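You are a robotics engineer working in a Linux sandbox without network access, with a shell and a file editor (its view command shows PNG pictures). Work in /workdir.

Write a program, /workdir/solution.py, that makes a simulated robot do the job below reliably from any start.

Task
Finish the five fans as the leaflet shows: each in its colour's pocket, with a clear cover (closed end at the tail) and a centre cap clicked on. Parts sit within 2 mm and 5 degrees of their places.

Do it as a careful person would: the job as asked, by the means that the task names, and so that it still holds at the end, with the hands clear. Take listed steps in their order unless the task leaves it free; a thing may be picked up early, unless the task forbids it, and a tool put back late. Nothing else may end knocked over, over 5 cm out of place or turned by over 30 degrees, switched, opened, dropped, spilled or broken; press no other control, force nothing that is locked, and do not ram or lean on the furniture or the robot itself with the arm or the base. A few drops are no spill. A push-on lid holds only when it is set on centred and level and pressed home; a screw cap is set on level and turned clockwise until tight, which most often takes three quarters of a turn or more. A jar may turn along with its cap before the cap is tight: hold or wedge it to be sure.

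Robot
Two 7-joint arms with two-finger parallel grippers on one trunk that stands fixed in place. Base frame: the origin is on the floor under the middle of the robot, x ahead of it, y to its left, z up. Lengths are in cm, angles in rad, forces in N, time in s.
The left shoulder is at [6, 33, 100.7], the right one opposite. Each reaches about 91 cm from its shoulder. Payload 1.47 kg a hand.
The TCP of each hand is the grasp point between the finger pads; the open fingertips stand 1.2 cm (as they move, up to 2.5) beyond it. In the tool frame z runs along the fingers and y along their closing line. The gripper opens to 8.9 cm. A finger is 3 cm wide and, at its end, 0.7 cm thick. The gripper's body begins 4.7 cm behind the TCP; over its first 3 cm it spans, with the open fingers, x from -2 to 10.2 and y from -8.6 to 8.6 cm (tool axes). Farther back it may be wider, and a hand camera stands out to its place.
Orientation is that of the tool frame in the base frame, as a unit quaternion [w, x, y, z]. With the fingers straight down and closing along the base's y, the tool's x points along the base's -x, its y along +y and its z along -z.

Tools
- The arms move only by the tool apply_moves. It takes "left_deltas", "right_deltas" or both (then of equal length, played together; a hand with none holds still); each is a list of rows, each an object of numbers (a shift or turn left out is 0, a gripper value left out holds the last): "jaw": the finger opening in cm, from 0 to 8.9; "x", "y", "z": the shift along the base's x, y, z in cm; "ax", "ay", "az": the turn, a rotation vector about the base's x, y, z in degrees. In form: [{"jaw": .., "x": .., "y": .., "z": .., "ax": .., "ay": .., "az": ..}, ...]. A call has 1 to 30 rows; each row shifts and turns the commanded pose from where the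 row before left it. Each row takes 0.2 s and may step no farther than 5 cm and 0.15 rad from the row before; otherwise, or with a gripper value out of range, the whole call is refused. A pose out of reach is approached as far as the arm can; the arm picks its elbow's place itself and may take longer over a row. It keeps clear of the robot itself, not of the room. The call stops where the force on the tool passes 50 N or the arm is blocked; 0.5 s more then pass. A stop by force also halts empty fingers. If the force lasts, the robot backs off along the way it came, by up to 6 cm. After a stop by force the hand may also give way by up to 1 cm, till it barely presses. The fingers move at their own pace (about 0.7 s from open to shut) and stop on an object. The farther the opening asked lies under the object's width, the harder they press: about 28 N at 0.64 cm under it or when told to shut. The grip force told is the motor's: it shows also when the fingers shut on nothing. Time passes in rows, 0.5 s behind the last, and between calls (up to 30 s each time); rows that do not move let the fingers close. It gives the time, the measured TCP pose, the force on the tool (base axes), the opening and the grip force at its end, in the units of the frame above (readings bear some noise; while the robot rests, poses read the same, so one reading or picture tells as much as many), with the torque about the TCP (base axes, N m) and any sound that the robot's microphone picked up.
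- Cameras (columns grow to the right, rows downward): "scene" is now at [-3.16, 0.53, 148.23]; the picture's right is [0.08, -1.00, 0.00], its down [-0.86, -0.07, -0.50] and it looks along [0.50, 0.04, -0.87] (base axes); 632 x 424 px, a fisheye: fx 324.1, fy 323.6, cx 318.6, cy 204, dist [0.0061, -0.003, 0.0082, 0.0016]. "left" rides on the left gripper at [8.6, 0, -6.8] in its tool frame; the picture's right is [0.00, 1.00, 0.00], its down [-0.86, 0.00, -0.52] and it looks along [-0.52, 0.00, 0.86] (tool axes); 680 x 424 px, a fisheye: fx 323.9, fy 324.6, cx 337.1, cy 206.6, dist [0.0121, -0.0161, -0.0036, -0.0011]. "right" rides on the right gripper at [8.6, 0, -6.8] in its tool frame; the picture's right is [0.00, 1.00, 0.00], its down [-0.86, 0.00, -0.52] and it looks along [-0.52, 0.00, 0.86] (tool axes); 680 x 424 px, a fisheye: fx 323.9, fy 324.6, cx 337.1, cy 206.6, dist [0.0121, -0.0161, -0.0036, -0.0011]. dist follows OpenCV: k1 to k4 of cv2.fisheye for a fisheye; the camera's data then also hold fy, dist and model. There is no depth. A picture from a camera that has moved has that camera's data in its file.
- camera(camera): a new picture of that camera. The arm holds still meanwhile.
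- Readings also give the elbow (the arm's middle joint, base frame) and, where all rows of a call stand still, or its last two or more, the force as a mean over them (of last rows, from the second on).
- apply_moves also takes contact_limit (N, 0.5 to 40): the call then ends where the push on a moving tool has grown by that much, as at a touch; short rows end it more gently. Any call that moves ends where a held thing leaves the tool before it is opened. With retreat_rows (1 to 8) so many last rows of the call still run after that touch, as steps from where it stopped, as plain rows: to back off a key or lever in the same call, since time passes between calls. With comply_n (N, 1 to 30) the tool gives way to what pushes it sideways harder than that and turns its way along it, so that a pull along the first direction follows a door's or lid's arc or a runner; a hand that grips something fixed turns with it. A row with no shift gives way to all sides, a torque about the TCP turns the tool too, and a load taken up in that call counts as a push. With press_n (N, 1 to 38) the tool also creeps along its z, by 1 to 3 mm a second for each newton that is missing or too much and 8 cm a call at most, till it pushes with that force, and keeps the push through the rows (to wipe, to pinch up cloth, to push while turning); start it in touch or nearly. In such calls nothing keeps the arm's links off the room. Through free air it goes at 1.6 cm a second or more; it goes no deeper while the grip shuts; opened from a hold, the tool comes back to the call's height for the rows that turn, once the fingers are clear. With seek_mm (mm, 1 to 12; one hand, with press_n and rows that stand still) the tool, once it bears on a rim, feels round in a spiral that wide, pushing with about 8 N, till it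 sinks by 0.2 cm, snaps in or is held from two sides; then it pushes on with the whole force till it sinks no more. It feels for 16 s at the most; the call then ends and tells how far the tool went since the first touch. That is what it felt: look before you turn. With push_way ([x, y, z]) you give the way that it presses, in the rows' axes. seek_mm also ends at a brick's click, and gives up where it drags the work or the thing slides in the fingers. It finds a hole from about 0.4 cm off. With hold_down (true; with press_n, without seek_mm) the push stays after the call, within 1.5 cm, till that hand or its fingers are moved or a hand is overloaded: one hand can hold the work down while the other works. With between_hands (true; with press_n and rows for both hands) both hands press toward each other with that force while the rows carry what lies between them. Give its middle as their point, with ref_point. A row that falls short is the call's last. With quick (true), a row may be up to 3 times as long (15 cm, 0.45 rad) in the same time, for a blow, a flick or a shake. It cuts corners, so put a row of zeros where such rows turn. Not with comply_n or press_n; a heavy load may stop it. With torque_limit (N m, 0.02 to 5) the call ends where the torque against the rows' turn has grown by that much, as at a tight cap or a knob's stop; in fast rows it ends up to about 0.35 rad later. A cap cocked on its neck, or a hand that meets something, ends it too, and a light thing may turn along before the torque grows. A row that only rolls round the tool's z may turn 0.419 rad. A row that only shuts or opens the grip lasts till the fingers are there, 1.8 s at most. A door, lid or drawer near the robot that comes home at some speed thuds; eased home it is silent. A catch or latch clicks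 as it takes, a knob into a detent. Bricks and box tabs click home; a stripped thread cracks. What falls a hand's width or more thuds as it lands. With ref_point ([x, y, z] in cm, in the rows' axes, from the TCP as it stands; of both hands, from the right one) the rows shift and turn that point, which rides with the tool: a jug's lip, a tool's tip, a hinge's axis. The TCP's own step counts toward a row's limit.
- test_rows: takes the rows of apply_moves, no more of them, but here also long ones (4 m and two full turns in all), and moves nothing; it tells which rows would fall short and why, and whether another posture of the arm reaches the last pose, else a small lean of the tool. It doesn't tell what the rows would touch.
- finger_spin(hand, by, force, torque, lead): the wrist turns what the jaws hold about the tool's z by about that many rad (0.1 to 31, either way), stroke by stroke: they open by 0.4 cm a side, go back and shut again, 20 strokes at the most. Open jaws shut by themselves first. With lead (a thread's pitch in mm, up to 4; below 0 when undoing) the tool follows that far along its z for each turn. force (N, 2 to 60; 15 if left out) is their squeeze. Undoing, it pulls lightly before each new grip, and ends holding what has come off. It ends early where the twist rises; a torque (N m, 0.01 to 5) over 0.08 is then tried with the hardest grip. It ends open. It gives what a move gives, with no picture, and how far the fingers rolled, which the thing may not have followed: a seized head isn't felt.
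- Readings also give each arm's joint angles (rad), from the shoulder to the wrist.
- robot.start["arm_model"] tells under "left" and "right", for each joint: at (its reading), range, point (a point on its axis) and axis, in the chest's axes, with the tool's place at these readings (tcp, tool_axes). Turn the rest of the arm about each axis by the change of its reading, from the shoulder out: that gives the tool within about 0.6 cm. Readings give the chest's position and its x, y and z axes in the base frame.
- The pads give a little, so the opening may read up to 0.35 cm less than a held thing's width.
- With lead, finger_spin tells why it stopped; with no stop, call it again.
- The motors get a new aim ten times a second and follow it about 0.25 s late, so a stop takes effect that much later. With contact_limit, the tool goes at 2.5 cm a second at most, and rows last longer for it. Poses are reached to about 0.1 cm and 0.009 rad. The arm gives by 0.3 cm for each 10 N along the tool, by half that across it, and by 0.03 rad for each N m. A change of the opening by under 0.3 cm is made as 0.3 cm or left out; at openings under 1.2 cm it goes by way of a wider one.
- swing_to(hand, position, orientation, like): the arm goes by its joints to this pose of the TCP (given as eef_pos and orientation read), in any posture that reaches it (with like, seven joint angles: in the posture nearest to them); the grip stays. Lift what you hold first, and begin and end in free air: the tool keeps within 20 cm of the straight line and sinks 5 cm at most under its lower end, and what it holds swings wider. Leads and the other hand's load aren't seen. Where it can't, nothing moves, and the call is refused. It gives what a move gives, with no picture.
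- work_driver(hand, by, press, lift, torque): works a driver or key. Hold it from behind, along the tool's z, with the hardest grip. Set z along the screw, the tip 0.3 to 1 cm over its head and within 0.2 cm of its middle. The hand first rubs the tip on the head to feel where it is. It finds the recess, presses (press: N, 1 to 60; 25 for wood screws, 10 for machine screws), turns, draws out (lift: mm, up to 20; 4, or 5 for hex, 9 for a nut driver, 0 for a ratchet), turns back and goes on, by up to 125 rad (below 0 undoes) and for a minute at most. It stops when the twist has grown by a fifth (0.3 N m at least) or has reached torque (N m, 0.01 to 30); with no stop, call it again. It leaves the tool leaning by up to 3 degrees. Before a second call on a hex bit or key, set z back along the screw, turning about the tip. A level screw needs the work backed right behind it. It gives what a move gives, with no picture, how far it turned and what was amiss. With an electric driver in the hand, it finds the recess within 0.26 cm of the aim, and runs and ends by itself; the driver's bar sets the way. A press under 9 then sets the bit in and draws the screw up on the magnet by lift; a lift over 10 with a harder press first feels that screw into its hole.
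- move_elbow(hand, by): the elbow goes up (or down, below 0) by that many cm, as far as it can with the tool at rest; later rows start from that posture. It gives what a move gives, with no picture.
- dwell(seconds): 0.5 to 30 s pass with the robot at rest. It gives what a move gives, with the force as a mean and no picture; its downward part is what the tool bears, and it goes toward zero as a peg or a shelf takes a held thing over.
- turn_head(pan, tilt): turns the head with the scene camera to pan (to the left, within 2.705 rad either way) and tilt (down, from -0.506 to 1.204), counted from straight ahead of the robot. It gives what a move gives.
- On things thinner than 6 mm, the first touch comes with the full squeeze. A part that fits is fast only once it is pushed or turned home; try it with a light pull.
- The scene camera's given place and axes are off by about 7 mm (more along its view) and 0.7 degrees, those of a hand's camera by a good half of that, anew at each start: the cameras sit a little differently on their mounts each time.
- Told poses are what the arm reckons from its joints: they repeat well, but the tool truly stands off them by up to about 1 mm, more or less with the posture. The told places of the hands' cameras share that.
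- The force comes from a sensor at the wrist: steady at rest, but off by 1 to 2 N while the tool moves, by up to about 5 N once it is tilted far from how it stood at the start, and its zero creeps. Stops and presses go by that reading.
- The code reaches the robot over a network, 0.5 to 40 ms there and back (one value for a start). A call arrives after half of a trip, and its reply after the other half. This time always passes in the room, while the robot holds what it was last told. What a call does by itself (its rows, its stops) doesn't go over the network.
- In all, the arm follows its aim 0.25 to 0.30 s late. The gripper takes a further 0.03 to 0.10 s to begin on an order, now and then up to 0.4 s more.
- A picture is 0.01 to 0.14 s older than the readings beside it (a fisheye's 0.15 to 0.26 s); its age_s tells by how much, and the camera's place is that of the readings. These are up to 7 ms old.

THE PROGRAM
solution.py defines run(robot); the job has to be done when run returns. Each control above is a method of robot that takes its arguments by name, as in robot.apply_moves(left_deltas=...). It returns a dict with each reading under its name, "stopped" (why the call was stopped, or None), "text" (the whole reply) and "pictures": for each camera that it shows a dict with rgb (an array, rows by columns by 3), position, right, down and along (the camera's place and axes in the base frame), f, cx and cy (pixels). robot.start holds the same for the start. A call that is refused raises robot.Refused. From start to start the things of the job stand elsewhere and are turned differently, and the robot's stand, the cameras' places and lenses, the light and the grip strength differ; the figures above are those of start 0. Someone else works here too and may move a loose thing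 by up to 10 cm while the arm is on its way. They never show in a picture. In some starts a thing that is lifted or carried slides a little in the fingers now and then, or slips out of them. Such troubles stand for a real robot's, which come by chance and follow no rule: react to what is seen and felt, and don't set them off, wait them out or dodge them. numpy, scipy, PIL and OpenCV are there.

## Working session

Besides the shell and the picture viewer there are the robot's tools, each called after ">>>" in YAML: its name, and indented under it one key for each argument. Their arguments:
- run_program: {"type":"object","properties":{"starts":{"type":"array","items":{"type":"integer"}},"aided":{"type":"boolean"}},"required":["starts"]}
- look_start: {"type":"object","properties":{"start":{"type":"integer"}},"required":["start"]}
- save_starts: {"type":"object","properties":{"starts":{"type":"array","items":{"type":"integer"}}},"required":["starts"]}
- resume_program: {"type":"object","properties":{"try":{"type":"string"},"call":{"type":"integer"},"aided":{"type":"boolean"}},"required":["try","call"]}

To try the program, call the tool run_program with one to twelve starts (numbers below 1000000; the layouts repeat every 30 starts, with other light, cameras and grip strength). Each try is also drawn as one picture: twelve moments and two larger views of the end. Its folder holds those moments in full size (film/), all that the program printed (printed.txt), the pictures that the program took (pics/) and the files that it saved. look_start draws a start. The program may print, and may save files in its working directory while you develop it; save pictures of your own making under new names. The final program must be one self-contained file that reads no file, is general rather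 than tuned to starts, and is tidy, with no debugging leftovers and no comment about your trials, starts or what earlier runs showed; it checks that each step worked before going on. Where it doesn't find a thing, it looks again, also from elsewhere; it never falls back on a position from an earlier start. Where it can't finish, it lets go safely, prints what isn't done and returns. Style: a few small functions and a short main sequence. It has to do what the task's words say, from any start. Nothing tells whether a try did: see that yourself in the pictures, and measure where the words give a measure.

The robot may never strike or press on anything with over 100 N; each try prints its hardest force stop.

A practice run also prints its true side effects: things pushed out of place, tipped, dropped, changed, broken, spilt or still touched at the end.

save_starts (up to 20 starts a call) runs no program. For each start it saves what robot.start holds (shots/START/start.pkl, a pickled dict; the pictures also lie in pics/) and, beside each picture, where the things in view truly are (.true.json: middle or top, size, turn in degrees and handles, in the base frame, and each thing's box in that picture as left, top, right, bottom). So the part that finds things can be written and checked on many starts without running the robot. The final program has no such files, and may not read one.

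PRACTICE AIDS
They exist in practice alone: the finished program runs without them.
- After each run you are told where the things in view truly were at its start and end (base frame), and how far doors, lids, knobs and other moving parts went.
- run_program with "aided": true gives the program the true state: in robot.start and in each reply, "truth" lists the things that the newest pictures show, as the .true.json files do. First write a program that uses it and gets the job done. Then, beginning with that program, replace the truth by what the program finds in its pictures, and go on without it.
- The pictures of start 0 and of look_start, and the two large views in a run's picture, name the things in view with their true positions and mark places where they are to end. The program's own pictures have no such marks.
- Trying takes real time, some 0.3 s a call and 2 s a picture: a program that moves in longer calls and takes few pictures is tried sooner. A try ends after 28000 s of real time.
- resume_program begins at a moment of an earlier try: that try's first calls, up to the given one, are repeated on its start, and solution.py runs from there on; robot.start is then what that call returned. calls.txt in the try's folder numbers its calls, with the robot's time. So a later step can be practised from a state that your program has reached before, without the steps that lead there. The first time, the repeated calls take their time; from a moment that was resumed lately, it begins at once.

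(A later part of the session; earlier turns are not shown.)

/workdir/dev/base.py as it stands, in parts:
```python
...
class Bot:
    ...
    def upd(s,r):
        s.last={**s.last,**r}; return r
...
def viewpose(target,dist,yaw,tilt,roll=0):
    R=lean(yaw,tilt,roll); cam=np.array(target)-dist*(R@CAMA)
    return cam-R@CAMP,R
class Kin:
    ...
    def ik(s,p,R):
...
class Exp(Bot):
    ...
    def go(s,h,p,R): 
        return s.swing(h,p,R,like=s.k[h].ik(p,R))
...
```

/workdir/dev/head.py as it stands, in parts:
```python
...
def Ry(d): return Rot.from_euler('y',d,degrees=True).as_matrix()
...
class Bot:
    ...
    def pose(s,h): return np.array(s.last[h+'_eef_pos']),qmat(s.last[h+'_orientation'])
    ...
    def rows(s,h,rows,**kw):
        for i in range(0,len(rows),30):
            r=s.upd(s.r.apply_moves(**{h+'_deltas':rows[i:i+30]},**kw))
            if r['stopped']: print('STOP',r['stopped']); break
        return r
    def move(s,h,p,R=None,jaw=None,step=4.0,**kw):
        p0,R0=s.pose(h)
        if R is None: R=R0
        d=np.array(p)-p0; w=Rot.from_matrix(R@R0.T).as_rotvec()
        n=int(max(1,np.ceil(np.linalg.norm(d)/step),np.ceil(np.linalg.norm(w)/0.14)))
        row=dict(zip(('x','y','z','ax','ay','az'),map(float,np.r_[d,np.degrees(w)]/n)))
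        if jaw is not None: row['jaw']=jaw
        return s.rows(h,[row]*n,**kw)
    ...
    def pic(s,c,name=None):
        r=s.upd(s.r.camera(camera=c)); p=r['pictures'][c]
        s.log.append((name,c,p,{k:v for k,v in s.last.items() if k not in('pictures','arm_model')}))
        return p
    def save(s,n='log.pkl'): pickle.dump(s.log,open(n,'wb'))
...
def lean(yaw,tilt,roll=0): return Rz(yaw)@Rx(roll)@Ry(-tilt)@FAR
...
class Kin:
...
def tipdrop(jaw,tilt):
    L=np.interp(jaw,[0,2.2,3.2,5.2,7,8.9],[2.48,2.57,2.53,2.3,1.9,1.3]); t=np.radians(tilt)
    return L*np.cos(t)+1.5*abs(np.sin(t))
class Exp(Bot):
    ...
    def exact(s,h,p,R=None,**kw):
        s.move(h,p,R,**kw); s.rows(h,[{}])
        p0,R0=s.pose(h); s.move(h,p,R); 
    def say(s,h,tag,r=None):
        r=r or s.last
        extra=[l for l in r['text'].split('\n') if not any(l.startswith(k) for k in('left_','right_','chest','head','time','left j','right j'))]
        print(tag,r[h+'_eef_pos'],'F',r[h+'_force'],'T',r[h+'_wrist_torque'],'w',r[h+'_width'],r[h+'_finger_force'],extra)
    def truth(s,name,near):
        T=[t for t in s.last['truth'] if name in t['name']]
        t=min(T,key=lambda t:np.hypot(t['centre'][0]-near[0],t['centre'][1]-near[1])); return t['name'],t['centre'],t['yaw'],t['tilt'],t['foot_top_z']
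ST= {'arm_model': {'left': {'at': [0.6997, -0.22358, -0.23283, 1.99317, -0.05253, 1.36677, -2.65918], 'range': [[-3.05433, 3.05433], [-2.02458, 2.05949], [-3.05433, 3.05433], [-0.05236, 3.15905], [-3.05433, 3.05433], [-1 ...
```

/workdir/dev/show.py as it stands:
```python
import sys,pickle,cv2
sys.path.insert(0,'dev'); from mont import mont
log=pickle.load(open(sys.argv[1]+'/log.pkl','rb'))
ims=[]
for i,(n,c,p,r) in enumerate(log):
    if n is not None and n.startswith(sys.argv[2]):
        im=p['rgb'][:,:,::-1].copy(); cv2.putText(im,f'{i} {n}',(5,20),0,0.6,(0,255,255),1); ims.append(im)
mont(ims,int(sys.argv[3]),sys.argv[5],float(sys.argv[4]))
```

>>> resume_program:
  try: "runs/007_start0"
  call: 58
  aided: true

```text
start 0: the program ran to its end; ended at 192 s after 136 calls; force stops 0; side effects: none; picture: runs/008_start0/film.png
truly, at the start (base frame, cm): unfinished fan middle [72.3, 42.5, 77.4], turned 78.0 degrees; unfinished fan middle [51.7, 32.7, 77.4], turned -90.0 degrees; unfinished fan middle [74.1, 33.6, 77.4], turned -90.0 degrees; unfinished fan middle [52.1, 43.6, 77.4], turned -81.0 degrees; unfinished fan middle [65.2, 54.7, 77.4], turned -79.0 degrees; handle cover middle [49.3, -23.1, 75.0], turned 3.0 degrees; centre cap middle [34.9, -29.6, 74.4], turned 51.0 degrees; handle cover middle [55.3, -23.1, 75.0], turned -2.0 degrees; centre cap middle [49.0, -41.1, 74.4], turned -68.0 degrees; handle cover middle [61.3, -23.1, 75.0], turned 1.0 degrees; centre cap middle [58.5, -40.3, 74.4], turned -146.0 degrees; handle cover middle [67.3, -23.1, 75.0], turned -4.0 degrees; centre cap middle [68.6, -38.3, 74.4], turned 66.0 degrees; handle cover middle [74.0, -24.2, 75.0], turned 169.0 degrees; centre cap middle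 [89.1, -30.0, 74.4], turned -25.0 degrees
truly, at the end (base frame, cm): unfinished fan middle [72.3, 42.5, 77.4], turned 78.0 degrees; unfinished fan middle [58.7, 14.6, 78.4], turned -90.0 degrees; unfinished fan middle [58.6, 7.0, 78.4], turned -90.0 degrees; unfinished fan middle [58.6, -0.5, 78.4], turned -90.0 degrees; unfinished fan middle [65.2, 54.7, 77.4], turned -79.0 degrees; handle cover middle [56.2, 14.6, 78.5], turned -90.0 degrees; centre cap middle [34.9, -29.6, 74.4], turned 51.0 degrees; handle cover middle [56.2, -28.9, 75.0], turned -2.0 degrees; centre cap middle [49.0, -41.1, 74.4], turned -68.0 degrees; handle cover middle [61.3, -23.1, 75.0], turned 1.0 degrees; centre cap middle [58.5, -40.3, 74.4], turned -146.0 degrees; handle cover middle [67.3, -23.1, 75.0], turned -4.0 degrees; centre cap middle [68.6, -38.3, 74.4], turned 66.0 degrees; handle cover middle [74.0, -24.2, 75.0], turned 169.0 degrees; centre cap middle [89.1, -30.0, 74.4], turned -25.0 degrees; fan finishing leaflet middle [86.2, 6.6, 87.3], turned -90.0 degrees
4.51, 81.34] F [0.7, 0.6, -0.1] T [-0.09, 0.09, 0.0] w 3.25 27.8 []
down [56.09, 14.48, 81.24] F [0.2, 0.5, 0.9] T [-0.12, 0.14, 0.01] w 3.25 27.6 []
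down [56.09, 14.48, 81.24] F [0.6, 0.5, 2.0] T [-0.13, 0.19, 0.0] w 3.25 27.3 []
down [56.1, 14.48, 81.23] F [0.4, 0.3, 3.6] T [-0.16, 0.28, 0.01] w 3.25 27.2 []
down [56.1, 14.49, 81.22] F [0.1, -0.3, 4.8] T [-0.19, 0.34, 0.03] w 3.25 27.3 []
down [56.11, 14.5, 81.21] F [-0.4, -0.7, 6.1] T [-0.22, 0.4, 0.04] w 3.25 27.6 []
down [56.12, 14.51, 81.21] F [-0.9, -1.0, 7.3] T [-0.27, 0.47, 0.05] w 3.25 27.4 []
down [56.16, 14.57, 81.16] F [-0.7, -0.9, 7.7] T [-0.25, 0.49, 0.05] w 3.25 27.5 []
down [56.17, 14.56, 81.1] F [-1.1, -1.6, 7.7] T [-0.25, 0.51, 0.07] w 3.25 27.7 []
down [56.2, 14.6, 81.0] F [-0.9, -0.5, 7.9] T [-0.22, 0.51, 0.03] w 3.25 27.1 []
down [56.21, 14.58, 80.91] F [0.7, 0.4, 7.9] T [-0.2, 0.45, 0.01] w 3.25 28.0 []
down [56.22, 14.58, 80.86] F [0.7, 0.4, 7.8] T [-0.18, 0.47, 0.0] w 3.25 27.7 []
down [56.21, 14.58, 80.8] F [-1.0, -2.5, 9.7] T [-0.08, 0.44, 0.02] w 3.25 27.4 []
down [56.2, 14.59, 80.8] F [-1.5, -2.1, 11.4] T [-0.17, 0.44, -0.04] w 3.25 27.5 []
down [56.2, 14.59, 80.79] F [-2.2, -2.1, 12.0] T [-0.31, 0.29, 0.06] w 3.25 27.5 []
down [56.2, 14.59, 80.79] F [-3.4, -2.9, 13.6] T [-0.36, 0.26, 0.05] w 3.25 27.5 []
down [56.21, 14.59, 80.79] F [-3.0, -3.1, 14.4] T [-0.35, 0.43, 0.24] w 3.25 28.2 []
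down [56.21, 14.6, 80.79] F [-4.2, -3.7, 15.5] T [-0.4, 0.15, 0.06] w 3.25 27.5 []
down [56.21, 14.6, 80.78] F [-6.3, -5.9, 18.3] T [-0.31, 0.3, -0.09] w 3.25 27.5 []
down [56.21, 14.6, 80.78] F [-5.5, -5.4, 18.1] T [-0.3, 0.24, 0.25] w 3.25 26.9 []
down [56.22, 14.61, 80.78] F [-6.4, -5.8, 19.5] T [-0.45, 0.14, -0.13] w 3.25 27.1 []
down [56.22, 14.61, 80.77] F [-6.8, -6.3, 20.4] T [-0.31, 0.13, -0.03] w 3.25 27.6 []
down [56.22, 14.61, 80.76] F [-8.5, -7.9, 22.1] T [-0.19, -0.04, 0.01] w 3.25 27.4 []
down [56.22, 14.61, 80.75] F [-9.9, -9.4, 24.8] T [-0.36, 0.25, 0.09] w 3.25 27.8 []
down [56.22, 14.61, 80.75] F [-9.6, -9.0, 25.0] T [-0.52, 0.38, 0.06] w 3.25 27.8 []
down [56.24, 14.6, 80.73] F [-9.5, -8.8, 25.1] T [-0.44, 0.2, 0.11] w 3.25 28.0 []
down [56.24, 14.6, 80.73] F [-10.3, -9.5, 26.7] T [-0.45, 0.25, 0.09] w 3.25 27.7 []
('handle cover', [56.1, 14.6, 78.5], -90.0, 5, [77.5, 79.5])
open [56.28, 14.61, 80.72] F [0.5, 0.6, 0.1] T [-0.1, 0.09, 0.0] w 4.56 0.3 []
('handle cover', [56.2, 14.6, 78.5], -90.0, 5, [77.5, 79.5]) ('unfinished fan', [58.7, 14.6, 78.4], -90.0, 0, [75.0, 81.8])
```

```bash
cd /workdir; R=$(ls -d runs/*/ | tail -1); grep -v STOP $R/printed.txt | cut -c1-300; python3 dev/show.py $R "" 3 0.9 v/a.png
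```

```text
dict_keys(['stopped', 'text', 'time', 'left_eef_pos', 'left_orientation', 'left_force', 'left_wrist_torque', 'left_width', 'left_finger_force', 'left_joint angles', 'left_elbow', 'right_eef_pos', 'right_orientation', 'right_force', 'right_wrist_torque', 'right_width', 'right_finger_force', 'right_jo
moved ('handle cover', [55.3, -23.1, 75.0], -2.0, 0, [74.4, 75.6]) ('handle cover', [49.3, -23.1, 75.0], 3.0, 0, [74.4, 75.6])
grip [49.34, -23.07, 77.41] F [0.1, 0.1, 0.0] T [-0.02, 0.02, 0.02] w 3.25 27.8 []
lift [49.25, -23.21, 84.44] F [0.3, 0.4, -0.4] T [-0.05, 0.04, 0.02] w 3.25 27.4 []
('handle cover', [49.2, -23.3, 82.0], 3.0, 0, [81.4, 82.6])
('handle cover', [55.7, 14.5, 82.0], -90.0, 0, [81.4, 82.6])
(0, 0) [0.01 0.  ] [56.05 14.52 80.62] [0.5, 0.5, 0.5] ([55.9, 14.5, 78.2], -90.0, 0, [77.6, 78.9]) []
(0.1, 0) [ 0.16 -0.05] [56.22 14.49 81.29] [0.5, 0.6, 0.6] ([56.1, 14.5, 78.9], -90.0, 0, [78.3, 79.5]) []
(0.2, 0) [ 0.2  -0.02] [56.29 14.49 81.27] [0.6, 0.5, 0.9] ([56.2, 14.5, 78.9], -90.0, 0, [78.3, 79.5]) []
(0.3, 0) [0.26 0.  ] [56.33 14.59 81.31] [-2.1, 1.1, 0.4] ([56.2, 14.6, 78.9], -90.0, 0, [78.3, 79.5]) []
(-0.1, 0) [-0.12 -0.02] [56.02 14.51 81.29] [0.7, 0.6, 0.6] ([55.9, 14.5, 78.9], -90.0, 0, [78.3, 79.5]) []
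(-0.2, 0) [-0.23  0.1 ] [55.91 14.6  81.32] [0.2, 0.3, 0.4] ([55.8, 14.6, 78.9], -90.0, 0, [78.3, 79.5]) []
(-0.35, 0) [-0.4  -0.03] [55.72 14.51 81.25] [0.7, 0.6, 0.0] ([55.6, 14.5, 78.9], -90.0, 1, [78.2, 79.5]) []
(0, 0.1) [0.09 0.09] [56.19 14.61 81.31] [0.4, 0.5, 0.5] ([56.1, 14.6, 78.9], -90.0, 0, [78.3, 79.5]) []
(0, 0.2) [-0.06  0.17] [56.09 14.7  81.33] [0.3, 0.5, 0.6] ([56.0, 14.7, 78.9], -90.0, 0, [78.3, 79.6]) []
(0, 0.3) [0.   0.31] [56.18 14.85 81.3 ] [0.6, 0.8, 0.7] ([56.0, 14.8, 78.9], -90.0, 0, [78.3, 79.5]) []
(0, -0.1) [ 0.03 -0.11] [56.13 14.47 81.28] [0.6, 0.6, 0.6] ([56.0, 14.4, 78.9], -90.0, 0, [78.3, 79.5]) []
(0, -0.2) [-0.01 -0.2 ] [56.16 14.35 81.3 ] [0.8, 0.7, 0.5] ([56.0, 14.3, 78.9], -90.0, 0, [78.3, 79.5]) []
(0, -0.3) [ 0.   -0.32] [56.07 14.2  81.29] [0.3, 1.0, 0.4] ([56.0, 14.2, 78.9], -90.0, 0, [78.3, 79.5]) []
('handle cover', [56.0, 14.5, 79.3], -90.0, 0, [78.6, 79.9])
down [56.1, 14.47, 81.59] F [0.6, 0.5, 0.0] T [-0.09, 0.08, 0.0] w 3.25 27.7 []
down [56.09, 14.49, 81.45] F [0.6, 0.7, -0.2] T [-0.11, 0.08, -0.01] w 3.25 27.2 []
down [56.09, 14.49, 81.46] F [0.6, 0.7, -0.3] T [-0.11, 0.08, 0.0] w 3.25 27.0 []
down [56.08, 14.51, 81.34] F [0.7, 0.6, -0.1] T [-0.09, 0.09, 0.0] w 3.25 27.8 []
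down [56.09, 14.48, 81.24] F [0.2, 0.5, 0.9] T [-0.12, 0.14, 0.01] w 3.25 27.6 []
down [56.09, 14.48, 81.24] F [0.6, 0.5, 2.0] T [-0.13, 0.19, 0.0] w 3.25 27.3 []
down [56.1, 14.48, 81.23] F [0.4, 0.3, 3.6] T [-0.16, 0.28, 0.01] w 3.25 27.2 []
down [56.1, 14.49, 81.22] F [0.1, -0.3, 4.8] T [-0.19, 0.34, 0.03] w 3.25 27.3 []
down [56.11, 14.5, 81.21] F [-0.4, -0.7, 6.1] T [-0.22, 0.4, 0.04] w 3.25 27.6 []
down [56.12, 14.51, 81.21] F [-0.9, -1.0, 7.3] T [-0.27, 0.47, 0.05] w 3.25 27.4 []
down [56.16, 14.57, 81.16] F [-0.7, -0.9, 7.7] T [-0.25, 0.49, 0.05] w 3.25 27.5 []
down [56.17, 14.56, 81.1] F [-1.1, -1.6, 7.7] T [-0.25, 0.51, 0.07] w 3.25 27.7 []
down [56.2, 14.6, 81.0] F [-0.9, -0.5, 7.9] T [-0.22, 0.51, 0.03] w 3.25 27.1 []
down [56.21, 14.58, 80.91] F [0.7, 0.4, 7.9] T [-0.2, 0.45, 0.01] w 3.25 28.0 []
down [56.22, 14.58, 80.86] F [0.7, 0.4, 7.8] T [-0.18, 0.47, 0.0] w 3.25 27.7 []
down [56.21, 14.58, 80.8] F [-1.0, -2.5, 9.7] T [-0.08, 0.44, 0.02] w 3.25 27.4 []
down [56.2, 14.59, 80.8] F [-1.5, -2.1, 11.4] T [-0.17, 0.44, -0.04] w 3.25 27.5 []
down [56.2, 14.59, 80.79] F [-2.2, -2.1, 12.0] T [-0.31, 0.29, 0.06] w 3.25 27.5 []
down [56.2, 14.59, 80.79] F [-3.4, -2.9, 13.6] T [-0.36, 0.26, 0.05] w 3.25 27.5 []
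down [56.21, 14.59, 80.79] F [-3.0, -3.1, 14.4] T [-0.35, 0.43, 0.24] w 3.25 28.2 []
down [56.21, 14.6, 80.79] F [-4.2, -3.7, 15.5] T [-0.4, 0.15, 0.06] w 3.25 27.5 []
down [56.21, 14.6, 80.78] F [-6.3, -5.9, 18.3] T [-0.31, 0.3, -0.09] w 3.25 27.5 []
down [56.21, 14.6, 80.78] F [-5.5, -5.4, 18.1] T [-0.3, 0.24, 0.25] w 3.25 26.9 []
down [56.22, 14.61, 80.78] F [-6.4, -5.8, 19.5] T [-0.45, 0.14, -0.13] w 3.25 27.1 []
down [56.22, 14.61, 80.77] F [-6.8, -6.3, 20.4] T [-0.31, 0.13, -0.03] w 3.25 27.6 []
down [56.22, 14.61, 80.76] F [-8.5, -7.9, 22.1] T [-0.19, -0.04, 0.01] w 3.25 27.4 []
down [56.22, 14.61, 80.75] F [-9.9, -9.4, 24.8] T [-0.36, 0.25, 0.09] w 3.25 27.8 []
down [56.22, 14.61, 80.75] F [-9.6, -9.0, 25.0] T [-0.52, 0.38, 0.06] w 3.25 27.8 []
down [56.24, 14.6, 80.73] F [-9.5, -8.8, 25.1] T [-0.44, 0.2, 0.11] w 3.25 28.0 []
down [56.24, 14.6, 80.73] F [-10.3, -9.5, 26.7] T [-0.45, 0.25, 0.09] w 3.25 27.7 []
('handle cover', [56.1, 14.6, 78.5], -90.0, 5, [77.5, 79.5])
open [56.28, 14.61, 80.72] F [0.5, 0.6, 0.1] T [-0.1, 0.09, 0.0] w 4.56 0.3 []
('handle cover', [56.2, 14.6, 78.5], -90.0, 5, [77.5, 79.5]) ('unfinished fan', [58.7, 14.6, 78.4], -90.0, 0, [75.0, 81.8])
```

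```bash
cd /workdir; sed -n '58,84p' runs/008_start0/calls.txt | tr '\n' ';'; python3 dev/show.py runs/008_start0 "" 3 0.9 v/a.png; cat dev/head.py > solution.py; cat >> solution.py <<'E'
def run(robot):
    b=Exp(robot); T=10; L='left';Rr='right'; b.k={h:Kin(ST,h) for h in('left','right')}
    zt=74.4+0.25+tipdrop(3.2,T)
    b.pic(Rr,'held'); t=b.truth('cover',[56,14]); print(t,b.pose(Rr)[0])
    q=np.array([56.08,14.5]); R=Ry(4)@lean(0,T)
    for dy in [0,.03,.06,.09,.12,.16,.2,-.03,-.06,-.09,-.12,-.16,-.2]:
        b.exact(Rr,[*(q+[-.35,dy]),zt+4.4],R); p0=b.pose(Rr)[0]
        b.rows(Rr,[{'z':-0.05}]*12,contact_limit=1.5); print(dy,(p0[:2]-q).round(2),(b.pose(Rr)[0]-[*q,0]).round(2),b.last['right_force'],np.degrees(Rot.from_matrix(b.pose(Rr)[1]@R.T).as_rotvec()).round(2))
        b.move(Rr,[*b.pose(Rr)[0][:2],zt+4.4])
    b.exact(Rr,[*(q+[-.35,0.15]),zt+4.1],lean(0,T))
    r=b.rows(Rr,[{}]*2,press_n=20,seek_mm=4,push_way=[0,0,-1]); b.say(Rr,'seek'); b.pic(Rr,'seated'); print(b.truth('cover',[56,14]),b.truth('fan',[58,14]))
    for i in range(6):
        b.rows(Rr,[{'x':.1}]); b.say(Rr,'x')
    b.pic(Rr,'seated'); print(b.truth('cover',[56,14]),b.truth('fan',[58,14]))
    r=b.rows(Rr,[{}]*10,press_n=25,push_way=[0,0,-1]); b.say(Rr,'press'); b.pic(Rr,'seated'); print(b.truth('cover',[56,14]),b.truth('fan',[58,14]))
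    b.rows(Rr,[{'jaw':4.6}]); b.say(Rr,'open'); b.move(Rr,[55.9,14.5,88]); b.pic(Rr,'after'); print(b.truth('cover',[56,14]),b.truth('fan',[58,14]))
    b.save()
E
sed -i "s/if r\['stopped'\]: print('STOP',r\['stopped'\]); break/if r['stopped']: break/" solution.py dev/head.py dev/base.py
```

```text
58 71.3 s apply_moves;59 71.3 s camera;60 76.5 s swing_to;61 77.6 s apply_moves;62 78.8 s apply_moves;63 78.8 s camera;64 79.8 s apply_moves;65 80.8 s apply_moves;66 81.7 s apply_moves;67 81.8 s camera;68 82.5 s apply_moves;69 83.3 s apply_moves;70 84.0 s apply_moves;71 85.5 s apply_moves;72 85.6 s camera;73 86.5 s apply_moves;74 86.6 s camera;75 89.8 s apply_moves;76 90.5 s apply_moves;77 91.3 s apply_moves;78 91.3 s camera;79 92.9 s apply_moves;80 94.4 s apply_moves;81 95.2 s apply_moves;82 98.3 s apply_moves;83 98.4 s camera;84 99.1 s apply_moves;
```

>>> resume_program:
  try: "runs/008_start0"
  call: 78
  aided: true

```text
start 0: the program ran to its end; ended at 186 s after 83 calls; force stops 0; side effects: none; picture: runs/009_start0/film.png
truly, at the start (base frame, cm): unfinished fan middle [72.3, 42.5, 77.4], turned 78.0 degrees; unfinished fan middle [51.7, 32.7, 77.4], turned -90.0 degrees; unfinished fan middle [74.1, 33.6, 77.4], turned -90.0 degrees; unfinished fan middle [52.1, 43.6, 77.4], turned -81.0 degrees; unfinished fan middle [65.2, 54.7, 77.4], turned -79.0 degrees; handle cover middle [49.3, -23.1, 75.0], turned 3.0 degrees; centre cap middle [34.9, -29.6, 74.4], turned 51.0 degrees; handle cover middle [55.3, -23.1, 75.0], turned -2.0 degrees; centre cap middle [49.0, -41.1, 74.4], turned -68.0 degrees; handle cover middle [61.3, -23.1, 75.0], turned 1.0 degrees; centre cap middle [58.5, -40.3, 74.4], turned -146.0 degrees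; handle cover middle [67.3, -23.1, 75.0], turned -4.0 degrees; centre cap middle [68.6, -38.3, 74.4], turned 66.0 degrees; handle cover middle [74.0, -24.2, 75.0], turned 169.0 degrees; centre cap middle [89.1, -30.0, 74.4], turned -25.0 degrees
truly, at the end (base frame, cm): unfinished fan middle [72.3, 42.5, 77.4], turned 78.0 degrees; unfinished fan middle [58.7, 14.6, 78.4], turned -90.0 degrees; unfinished fan middle [58.6, 7.0, 78.4], turned -90.0 degrees; unfinished fan middle [58.6, -0.5, 78.4], turned -90.0 degrees; unfinished fan middle [65.2, 54.7, 77.4], turned -79.0 degrees; handle cover middle [55.9, 14.5, 78.1], turned -90.0 degrees; centre cap middle [34.9, -29.6, 74.4], turned 51.0 degrees; handle cover middle [56.2, -28.9, 75.0], turned -2.0 degrees; centre cap middle [49.0, -41.1, 74.4], turned -68.0 degrees; handle cover middle [61.3, -23.1, 75.0], turned 1.0 degrees; centre cap middle [58.5, -40.3, 74.4], turned -146.0 degrees; handle cover middle [67.3, -23.1, 75.0], turned -4.0 degrees; handle cover middle [74.0, -24.2, 75.0], turned 169.0 degrees; fan finishing leaflet middle [86.2, 6.6, 87.3], turned -90.0 degrees; flat parts tray middle [61.3, -25.2, 74.4], turned -90.0 degrees; guard badge middle [56.3, 71.0, 74.5], turned -90.0 degrees
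3 14.53 84.43]
0 [-0.29 -0.01] [-3.800e-01 -1.000e-02  8.116e+01] [0.3, 0.5, -0.1] [-0.13 -0.19  0.22]
0.03 [-0.37  0.03] [-3.700e-01  1.000e-02  8.125e+01] [0.2, 0.5, -0.1] [ 0.01  0.04 -0.11]
0.06 [-0.39 -0.01] [-3.900e-01 -3.000e-02  8.116e+01] [0.4, 0.6, -0.2] [-0.01  0.04  0.23]
0.09 [-0.25  0.1 ] [-0.32  0.12 81.6 ] [-0.2, 0.3, 0.8] [ 0.02 -0.07 -0.34]
0.12 [-0.42  0.2 ] [-0.41  0.19 81.59] [0.5, 0.6, 0.0] [-0.01 -0.07  0.23]
0.16 [-0.35  0.23] [-0.37  0.2  81.61] [0.2, 0.4, 0.7] [-0.01  0.16  0.23]
0.2 [-0.4   0.15] [-0.38  0.21 81.58] [-0.1, 0.3, 0.3] [-0.01 -0.31  0.23]
-0.03 [-0.34 -0.02] [-3.700e-01 -3.000e-02  8.119e+01] [0.3, 0.4, -0.2] [-0.01  0.16  0.23]
-0.06 [-0.38 -0.08] [-3.700e-01 -6.000e-02  8.131e+01] [0.2, 0.4, -0.1] [ 0.02 -0.31 -0.34]
-0.09 [-0.33 -0.13] [-0.33 -0.1  81.58] [0.1, 0.2, 0.4] [ 0.01 -0.07 -0.11]
-0.12 [-0.33 -0.11] [-0.3  -0.13 81.56] [0.3, 0.2, 0.6] [ 0.01 -0.07 -0.11]
-0.16 [-0.36 -0.14] [-0.31 -0.11 81.56] [0.1, 0.3, 0.6] [ 0.01 -0.07 -0.11]
-0.2 [-0.29 -0.26] [-0.34 -0.22 81.56] [-0.2, 0.3, 0.3] [ 0.01 -0.07 -0.11]
seek [55.13, 14.61, 80.39] F [0.3, 0.4, 0.3] T [-0.12, 0.06, -0.03] w 3.25 27.8 ['the right tool went since the first touch: [-0.67, -0.06, -0.91]', 'stopped in row 2 (right hand): it sank and bears again, or is held from two sides; the commanded pose is now the measured one']
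('handle cover', [55.0, 14.6, 78.1], -90.0, 0, [77.5, 78.7]) ('unfinished fan', [58.6, 14.6, 78.4], -90.0, 0, [75.0, 81.8])
x [55.28, 14.62, 80.39] F [0.4, 0.4, -0.2] T [-0.12, 0.08, 0.0] w 3.25 27.3 []
x [55.39, 14.62, 80.41] F [0.2, 0.2, 0.4] T [-0.09, 0.06, 0.0] w 3.25 28.2 []
x [55.49, 14.62, 80.41] F [0.2, 0.2, 0.3] T [-0.09, 0.06, 0.02] w 3.25 27.7 []
x [55.6, 14.63, 80.4] F [0.4, 0.4, 0.3] T [-0.09, 0.09, 0.01] w 3.25 27.8 []
x [55.7, 14.61, 80.4] F [-0.2, 0.1, 1.3] T [-0.08, 0.16, 0.02] w 3.25 27.1 []
x [55.82, 14.63, 80.39] F [0.4, 0.3, -0.1] T [-0.1, 0.05, 0.01] w 3.25 27.4 []
('handle cover', [55.7, 14.6, 78.1], -90.0, 0, [77.5, 78.7]) ('unfinished fan', [58.7, 14.6, 78.4], -90.0, 0, [75.0, 81.8])
press [56.01, 14.58, 80.42] F [-9.8, -11.6, 25.3] T [-0.46, 0.3, 0.04] w 3.25 27.1 ['heard: snap']
('handle cover', [55.9, 14.5, 78.1], -90.0, 0, [77.5, 78.7]) ('unfinished fan', [58.7, 14.6, 78.4], -90.0, 0, [75.0, 81.8])
open [56.01, 14.57, 80.41] F [0.3, 0.6, -0.2] T [-0.11, 0.04, -0.01] w 4.56 0.1 []
('handle cover', [55.9, 14.5, 78.1], -90.0, 0, [77.5, 78.7]) ('unfinished fan', [58.7, 14.6, 78.4], -90.0, 0, [75.0, 81.8])
```

```bash
cd /workdir; R=$(ls -d runs/*/ | tail -1); head -c 1500 $R/printed.txt;  python3 dev/show.py $R "" 3 0.9 v/a.png
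```

```text
('handle cover', [55.7, 14.5, 82.0], -90.0, 0, [81.4, 82.6]) [55.83 14.53 84.43]
0 [-0.29 -0.01] [-3.800e-01 -1.000e-02  8.116e+01] [0.3, 0.5, -0.1] [-0.13 -0.19  0.22]
0.03 [-0.37  0.03] [-3.700e-01  1.000e-02  8.125e+01] [0.2, 0.5, -0.1] [ 0.01  0.04 -0.11]
0.06 [-0.39 -0.01] [-3.900e-01 -3.000e-02  8.116e+01] [0.4, 0.6, -0.2] [-0.01  0.04  0.23]
0.09 [-0.25  0.1 ] [-0.32  0.12 81.6 ] [-0.2, 0.3, 0.8] [ 0.02 -0.07 -0.34]
0.12 [-0.42  0.2 ] [-0.41  0.19 81.59] [0.5, 0.6, 0.0] [-0.01 -0.07  0.23]
0.16 [-0.35  0.23] [-0.37  0.2  81.61] [0.2, 0.4, 0.7] [-0.01  0.16  0.23]
0.2 [-0.4   0.15] [-0.38  0.21 81.58] [-0.1, 0.3, 0.3] [-0.01 -0.31  0.23]
-0.03 [-0.34 -0.02] [-3.700e-01 -3.000e-02  8.119e+01] [0.3, 0.4, -0.2] [-0.01  0.16  0.23]
-0.06 [-0.38 -0.08] [-3.700e-01 -6.000e-02  8.131e+01] [0.2, 0.4, -0.1] [ 0.02 -0.31 -0.34]
-0.09 [-0.33 -0.13] [-0.33 -0.1  81.58] [0.1, 0.2, 0.4] [ 0.01 -0.07 -0.11]
-0.12 [-0.33 -0.11] [-0.3  -0.13 81.56] [0.3, 0.2, 0.6] [ 0.01 -0.07 -0.11]
-0.16 [-0.36 -0.14] [-0.31 -0.11 81.56] [0.1, 0.3, 0.6] [ 0.01 -0.07 -0.11]
-0.2 [-0.29 -0.26] [-0.34 -0.22 81.56] [-0.2, 0.3, 0.3] [ 0.01 -0.07 -0.11]
seek [55.13, 14.61, 80.39] F [0.3, 0.4, 0.3] T [-0.12, 0.06, -0.03] w 3.25 27.8 ['the right tool went since the first touch: [-0.67, -0.06, -0.91]', 'stopped in row 2 (right hand): it sank and bears again, or is held from two sides; the commanded pose is now the measured one']
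('handle cover', [55.0, 14.6, 78.1], -90.0, 0, [77.5, 78.7]) ('unfinished fan', [5
```

```bash
cd /workdir; python3 - <<'E'
import pickle,json
log=pickle.load(open('runs/009_start0/log.pkl','rb'))
seen={}
for r in ('004','005','006','007','009'):
  for l in pickle.load(open(f'runs/{r}_start0/log.pkl','rb')):
    for t in l[3]['truth']: seen[t['name']]=t
for t in seen.values(): print(t)
E
cat dev/base.py > solution.py; cat >> solution.py <<'E'
def run(robot):
    b=Exp(robot); L='left';Rr='right'
    b.go(L,[38,52,104],lean(20,10)); b.go(Rr,[38,-52,104],lean(-20,10))
    b.upd(robot.turn_head(pan=0,tilt=0.9)); b.pic('scene','scene')
    T=[t for t in b.last['truth'] if 'tray' in t['name']]
    cov=[t for t in b.last['truth'] if 'cover' in t['name']]
    if T: F=np.array([T[0]['centre'][0]+2,T[0]['centre'][1]+32.2,75])
    else: F=np.array([np.median([c['centre'][0] for c in cov])+2,np.median([c['centre'][1] for c in cov])+30.1,75])
    print(F)
    def snap(h,name,p,R,swing=True):
        try:
            b.go(h,p,R) if swing else b.move(h,p,R)
        except robot.Refused as e: print('refused',name,p,e); return
        b.upd(robot.dwell(seconds=.5)); b.pic(h,name)
    for h,s in((Rr,-1),(L,1)):
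        snap(h,'survey',F+[-22,33*s,25],lean(0,31))
        snap(h,'survey',F+[5,35*s,25],lean(0,35))
        for y,d,yaw,tilt in[(8,28,-20,25),(14,24,-70,5),(2,26,10,10),(6,24,-30,0),(12,24,40,20),(0,30,-30,45)]:
            p,R=viewpose(F+[-7,y*s,0],d,yaw*s,tilt)
            if b.k[h].ik(p,R) is None: print('no ik',h,y); continue
            snap(h,'cal',p,R)
        b.go(h,[38,52*s,104],lean(20*s,10))
    b.save()
E
```

```text
{'name': 'unfinished fan', 'centre': [65.2, 54.7, 77.4], 'size': [5.2, 14.6, 6.8], 'yaw': -79.0, 'tilt': 0, 'foot_top_z': [74.0, 80.8]}
{'name': 'handle cover', 'centre': [74.0, -24.2, 75.0], 'size': [3.2, 9.6, 1.2], 'yaw': 169.0, 'tilt': 0, 'foot_top_z': [74.4, 75.6]}
{'name': 'centre cap', 'centre': [58.5, -40.3, 74.4], 'size': [2.4, 2.4, 0.9], 'yaw': -146.0, 'tilt': 0, 'foot_top_z': [74.0, 74.9]}
{'name': 'fan finishing leaflet', 'centre': [86.2, 6.6, 87.3], 'size': [42.0, 19.3, 26.5], 'yaw': -90.0, 'tilt': 0, 'foot_top_z': [74.0, 100.5]}
{'name': 'flat parts tray', 'centre': [61.3, -25.2, 74.4], 'size': [18.4, 31.0, 0.9], 'yaw': -90.0, 'tilt': 0, 'foot_top_z': [74.0, 74.9]}
{'name': 'six-bladed rotor', 'centre': [66.8, 67.0, 74.7], 'size': [8.2, 8.0, 1.4], 'yaw': -90.0, 'tilt': 0, 'foot_top_z': [74.0, 75.4]}
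{'name': 'push button', 'centre': [49.8, 71.0, 74.4], 'size': [1.5, 1.5, 0.9], 'yaw': -90.0, 'tilt': 0, 'foot_top_z': [74.0, 74.9]}
{'name': 'guard badge', 'centre': [56.3, 71.0, 74.5], 'size': [3.6, 3.6, 1.0], 'yaw': -90.0, 'tilt': 0, 'foot_top_z': [74.0, 75.0]}
```

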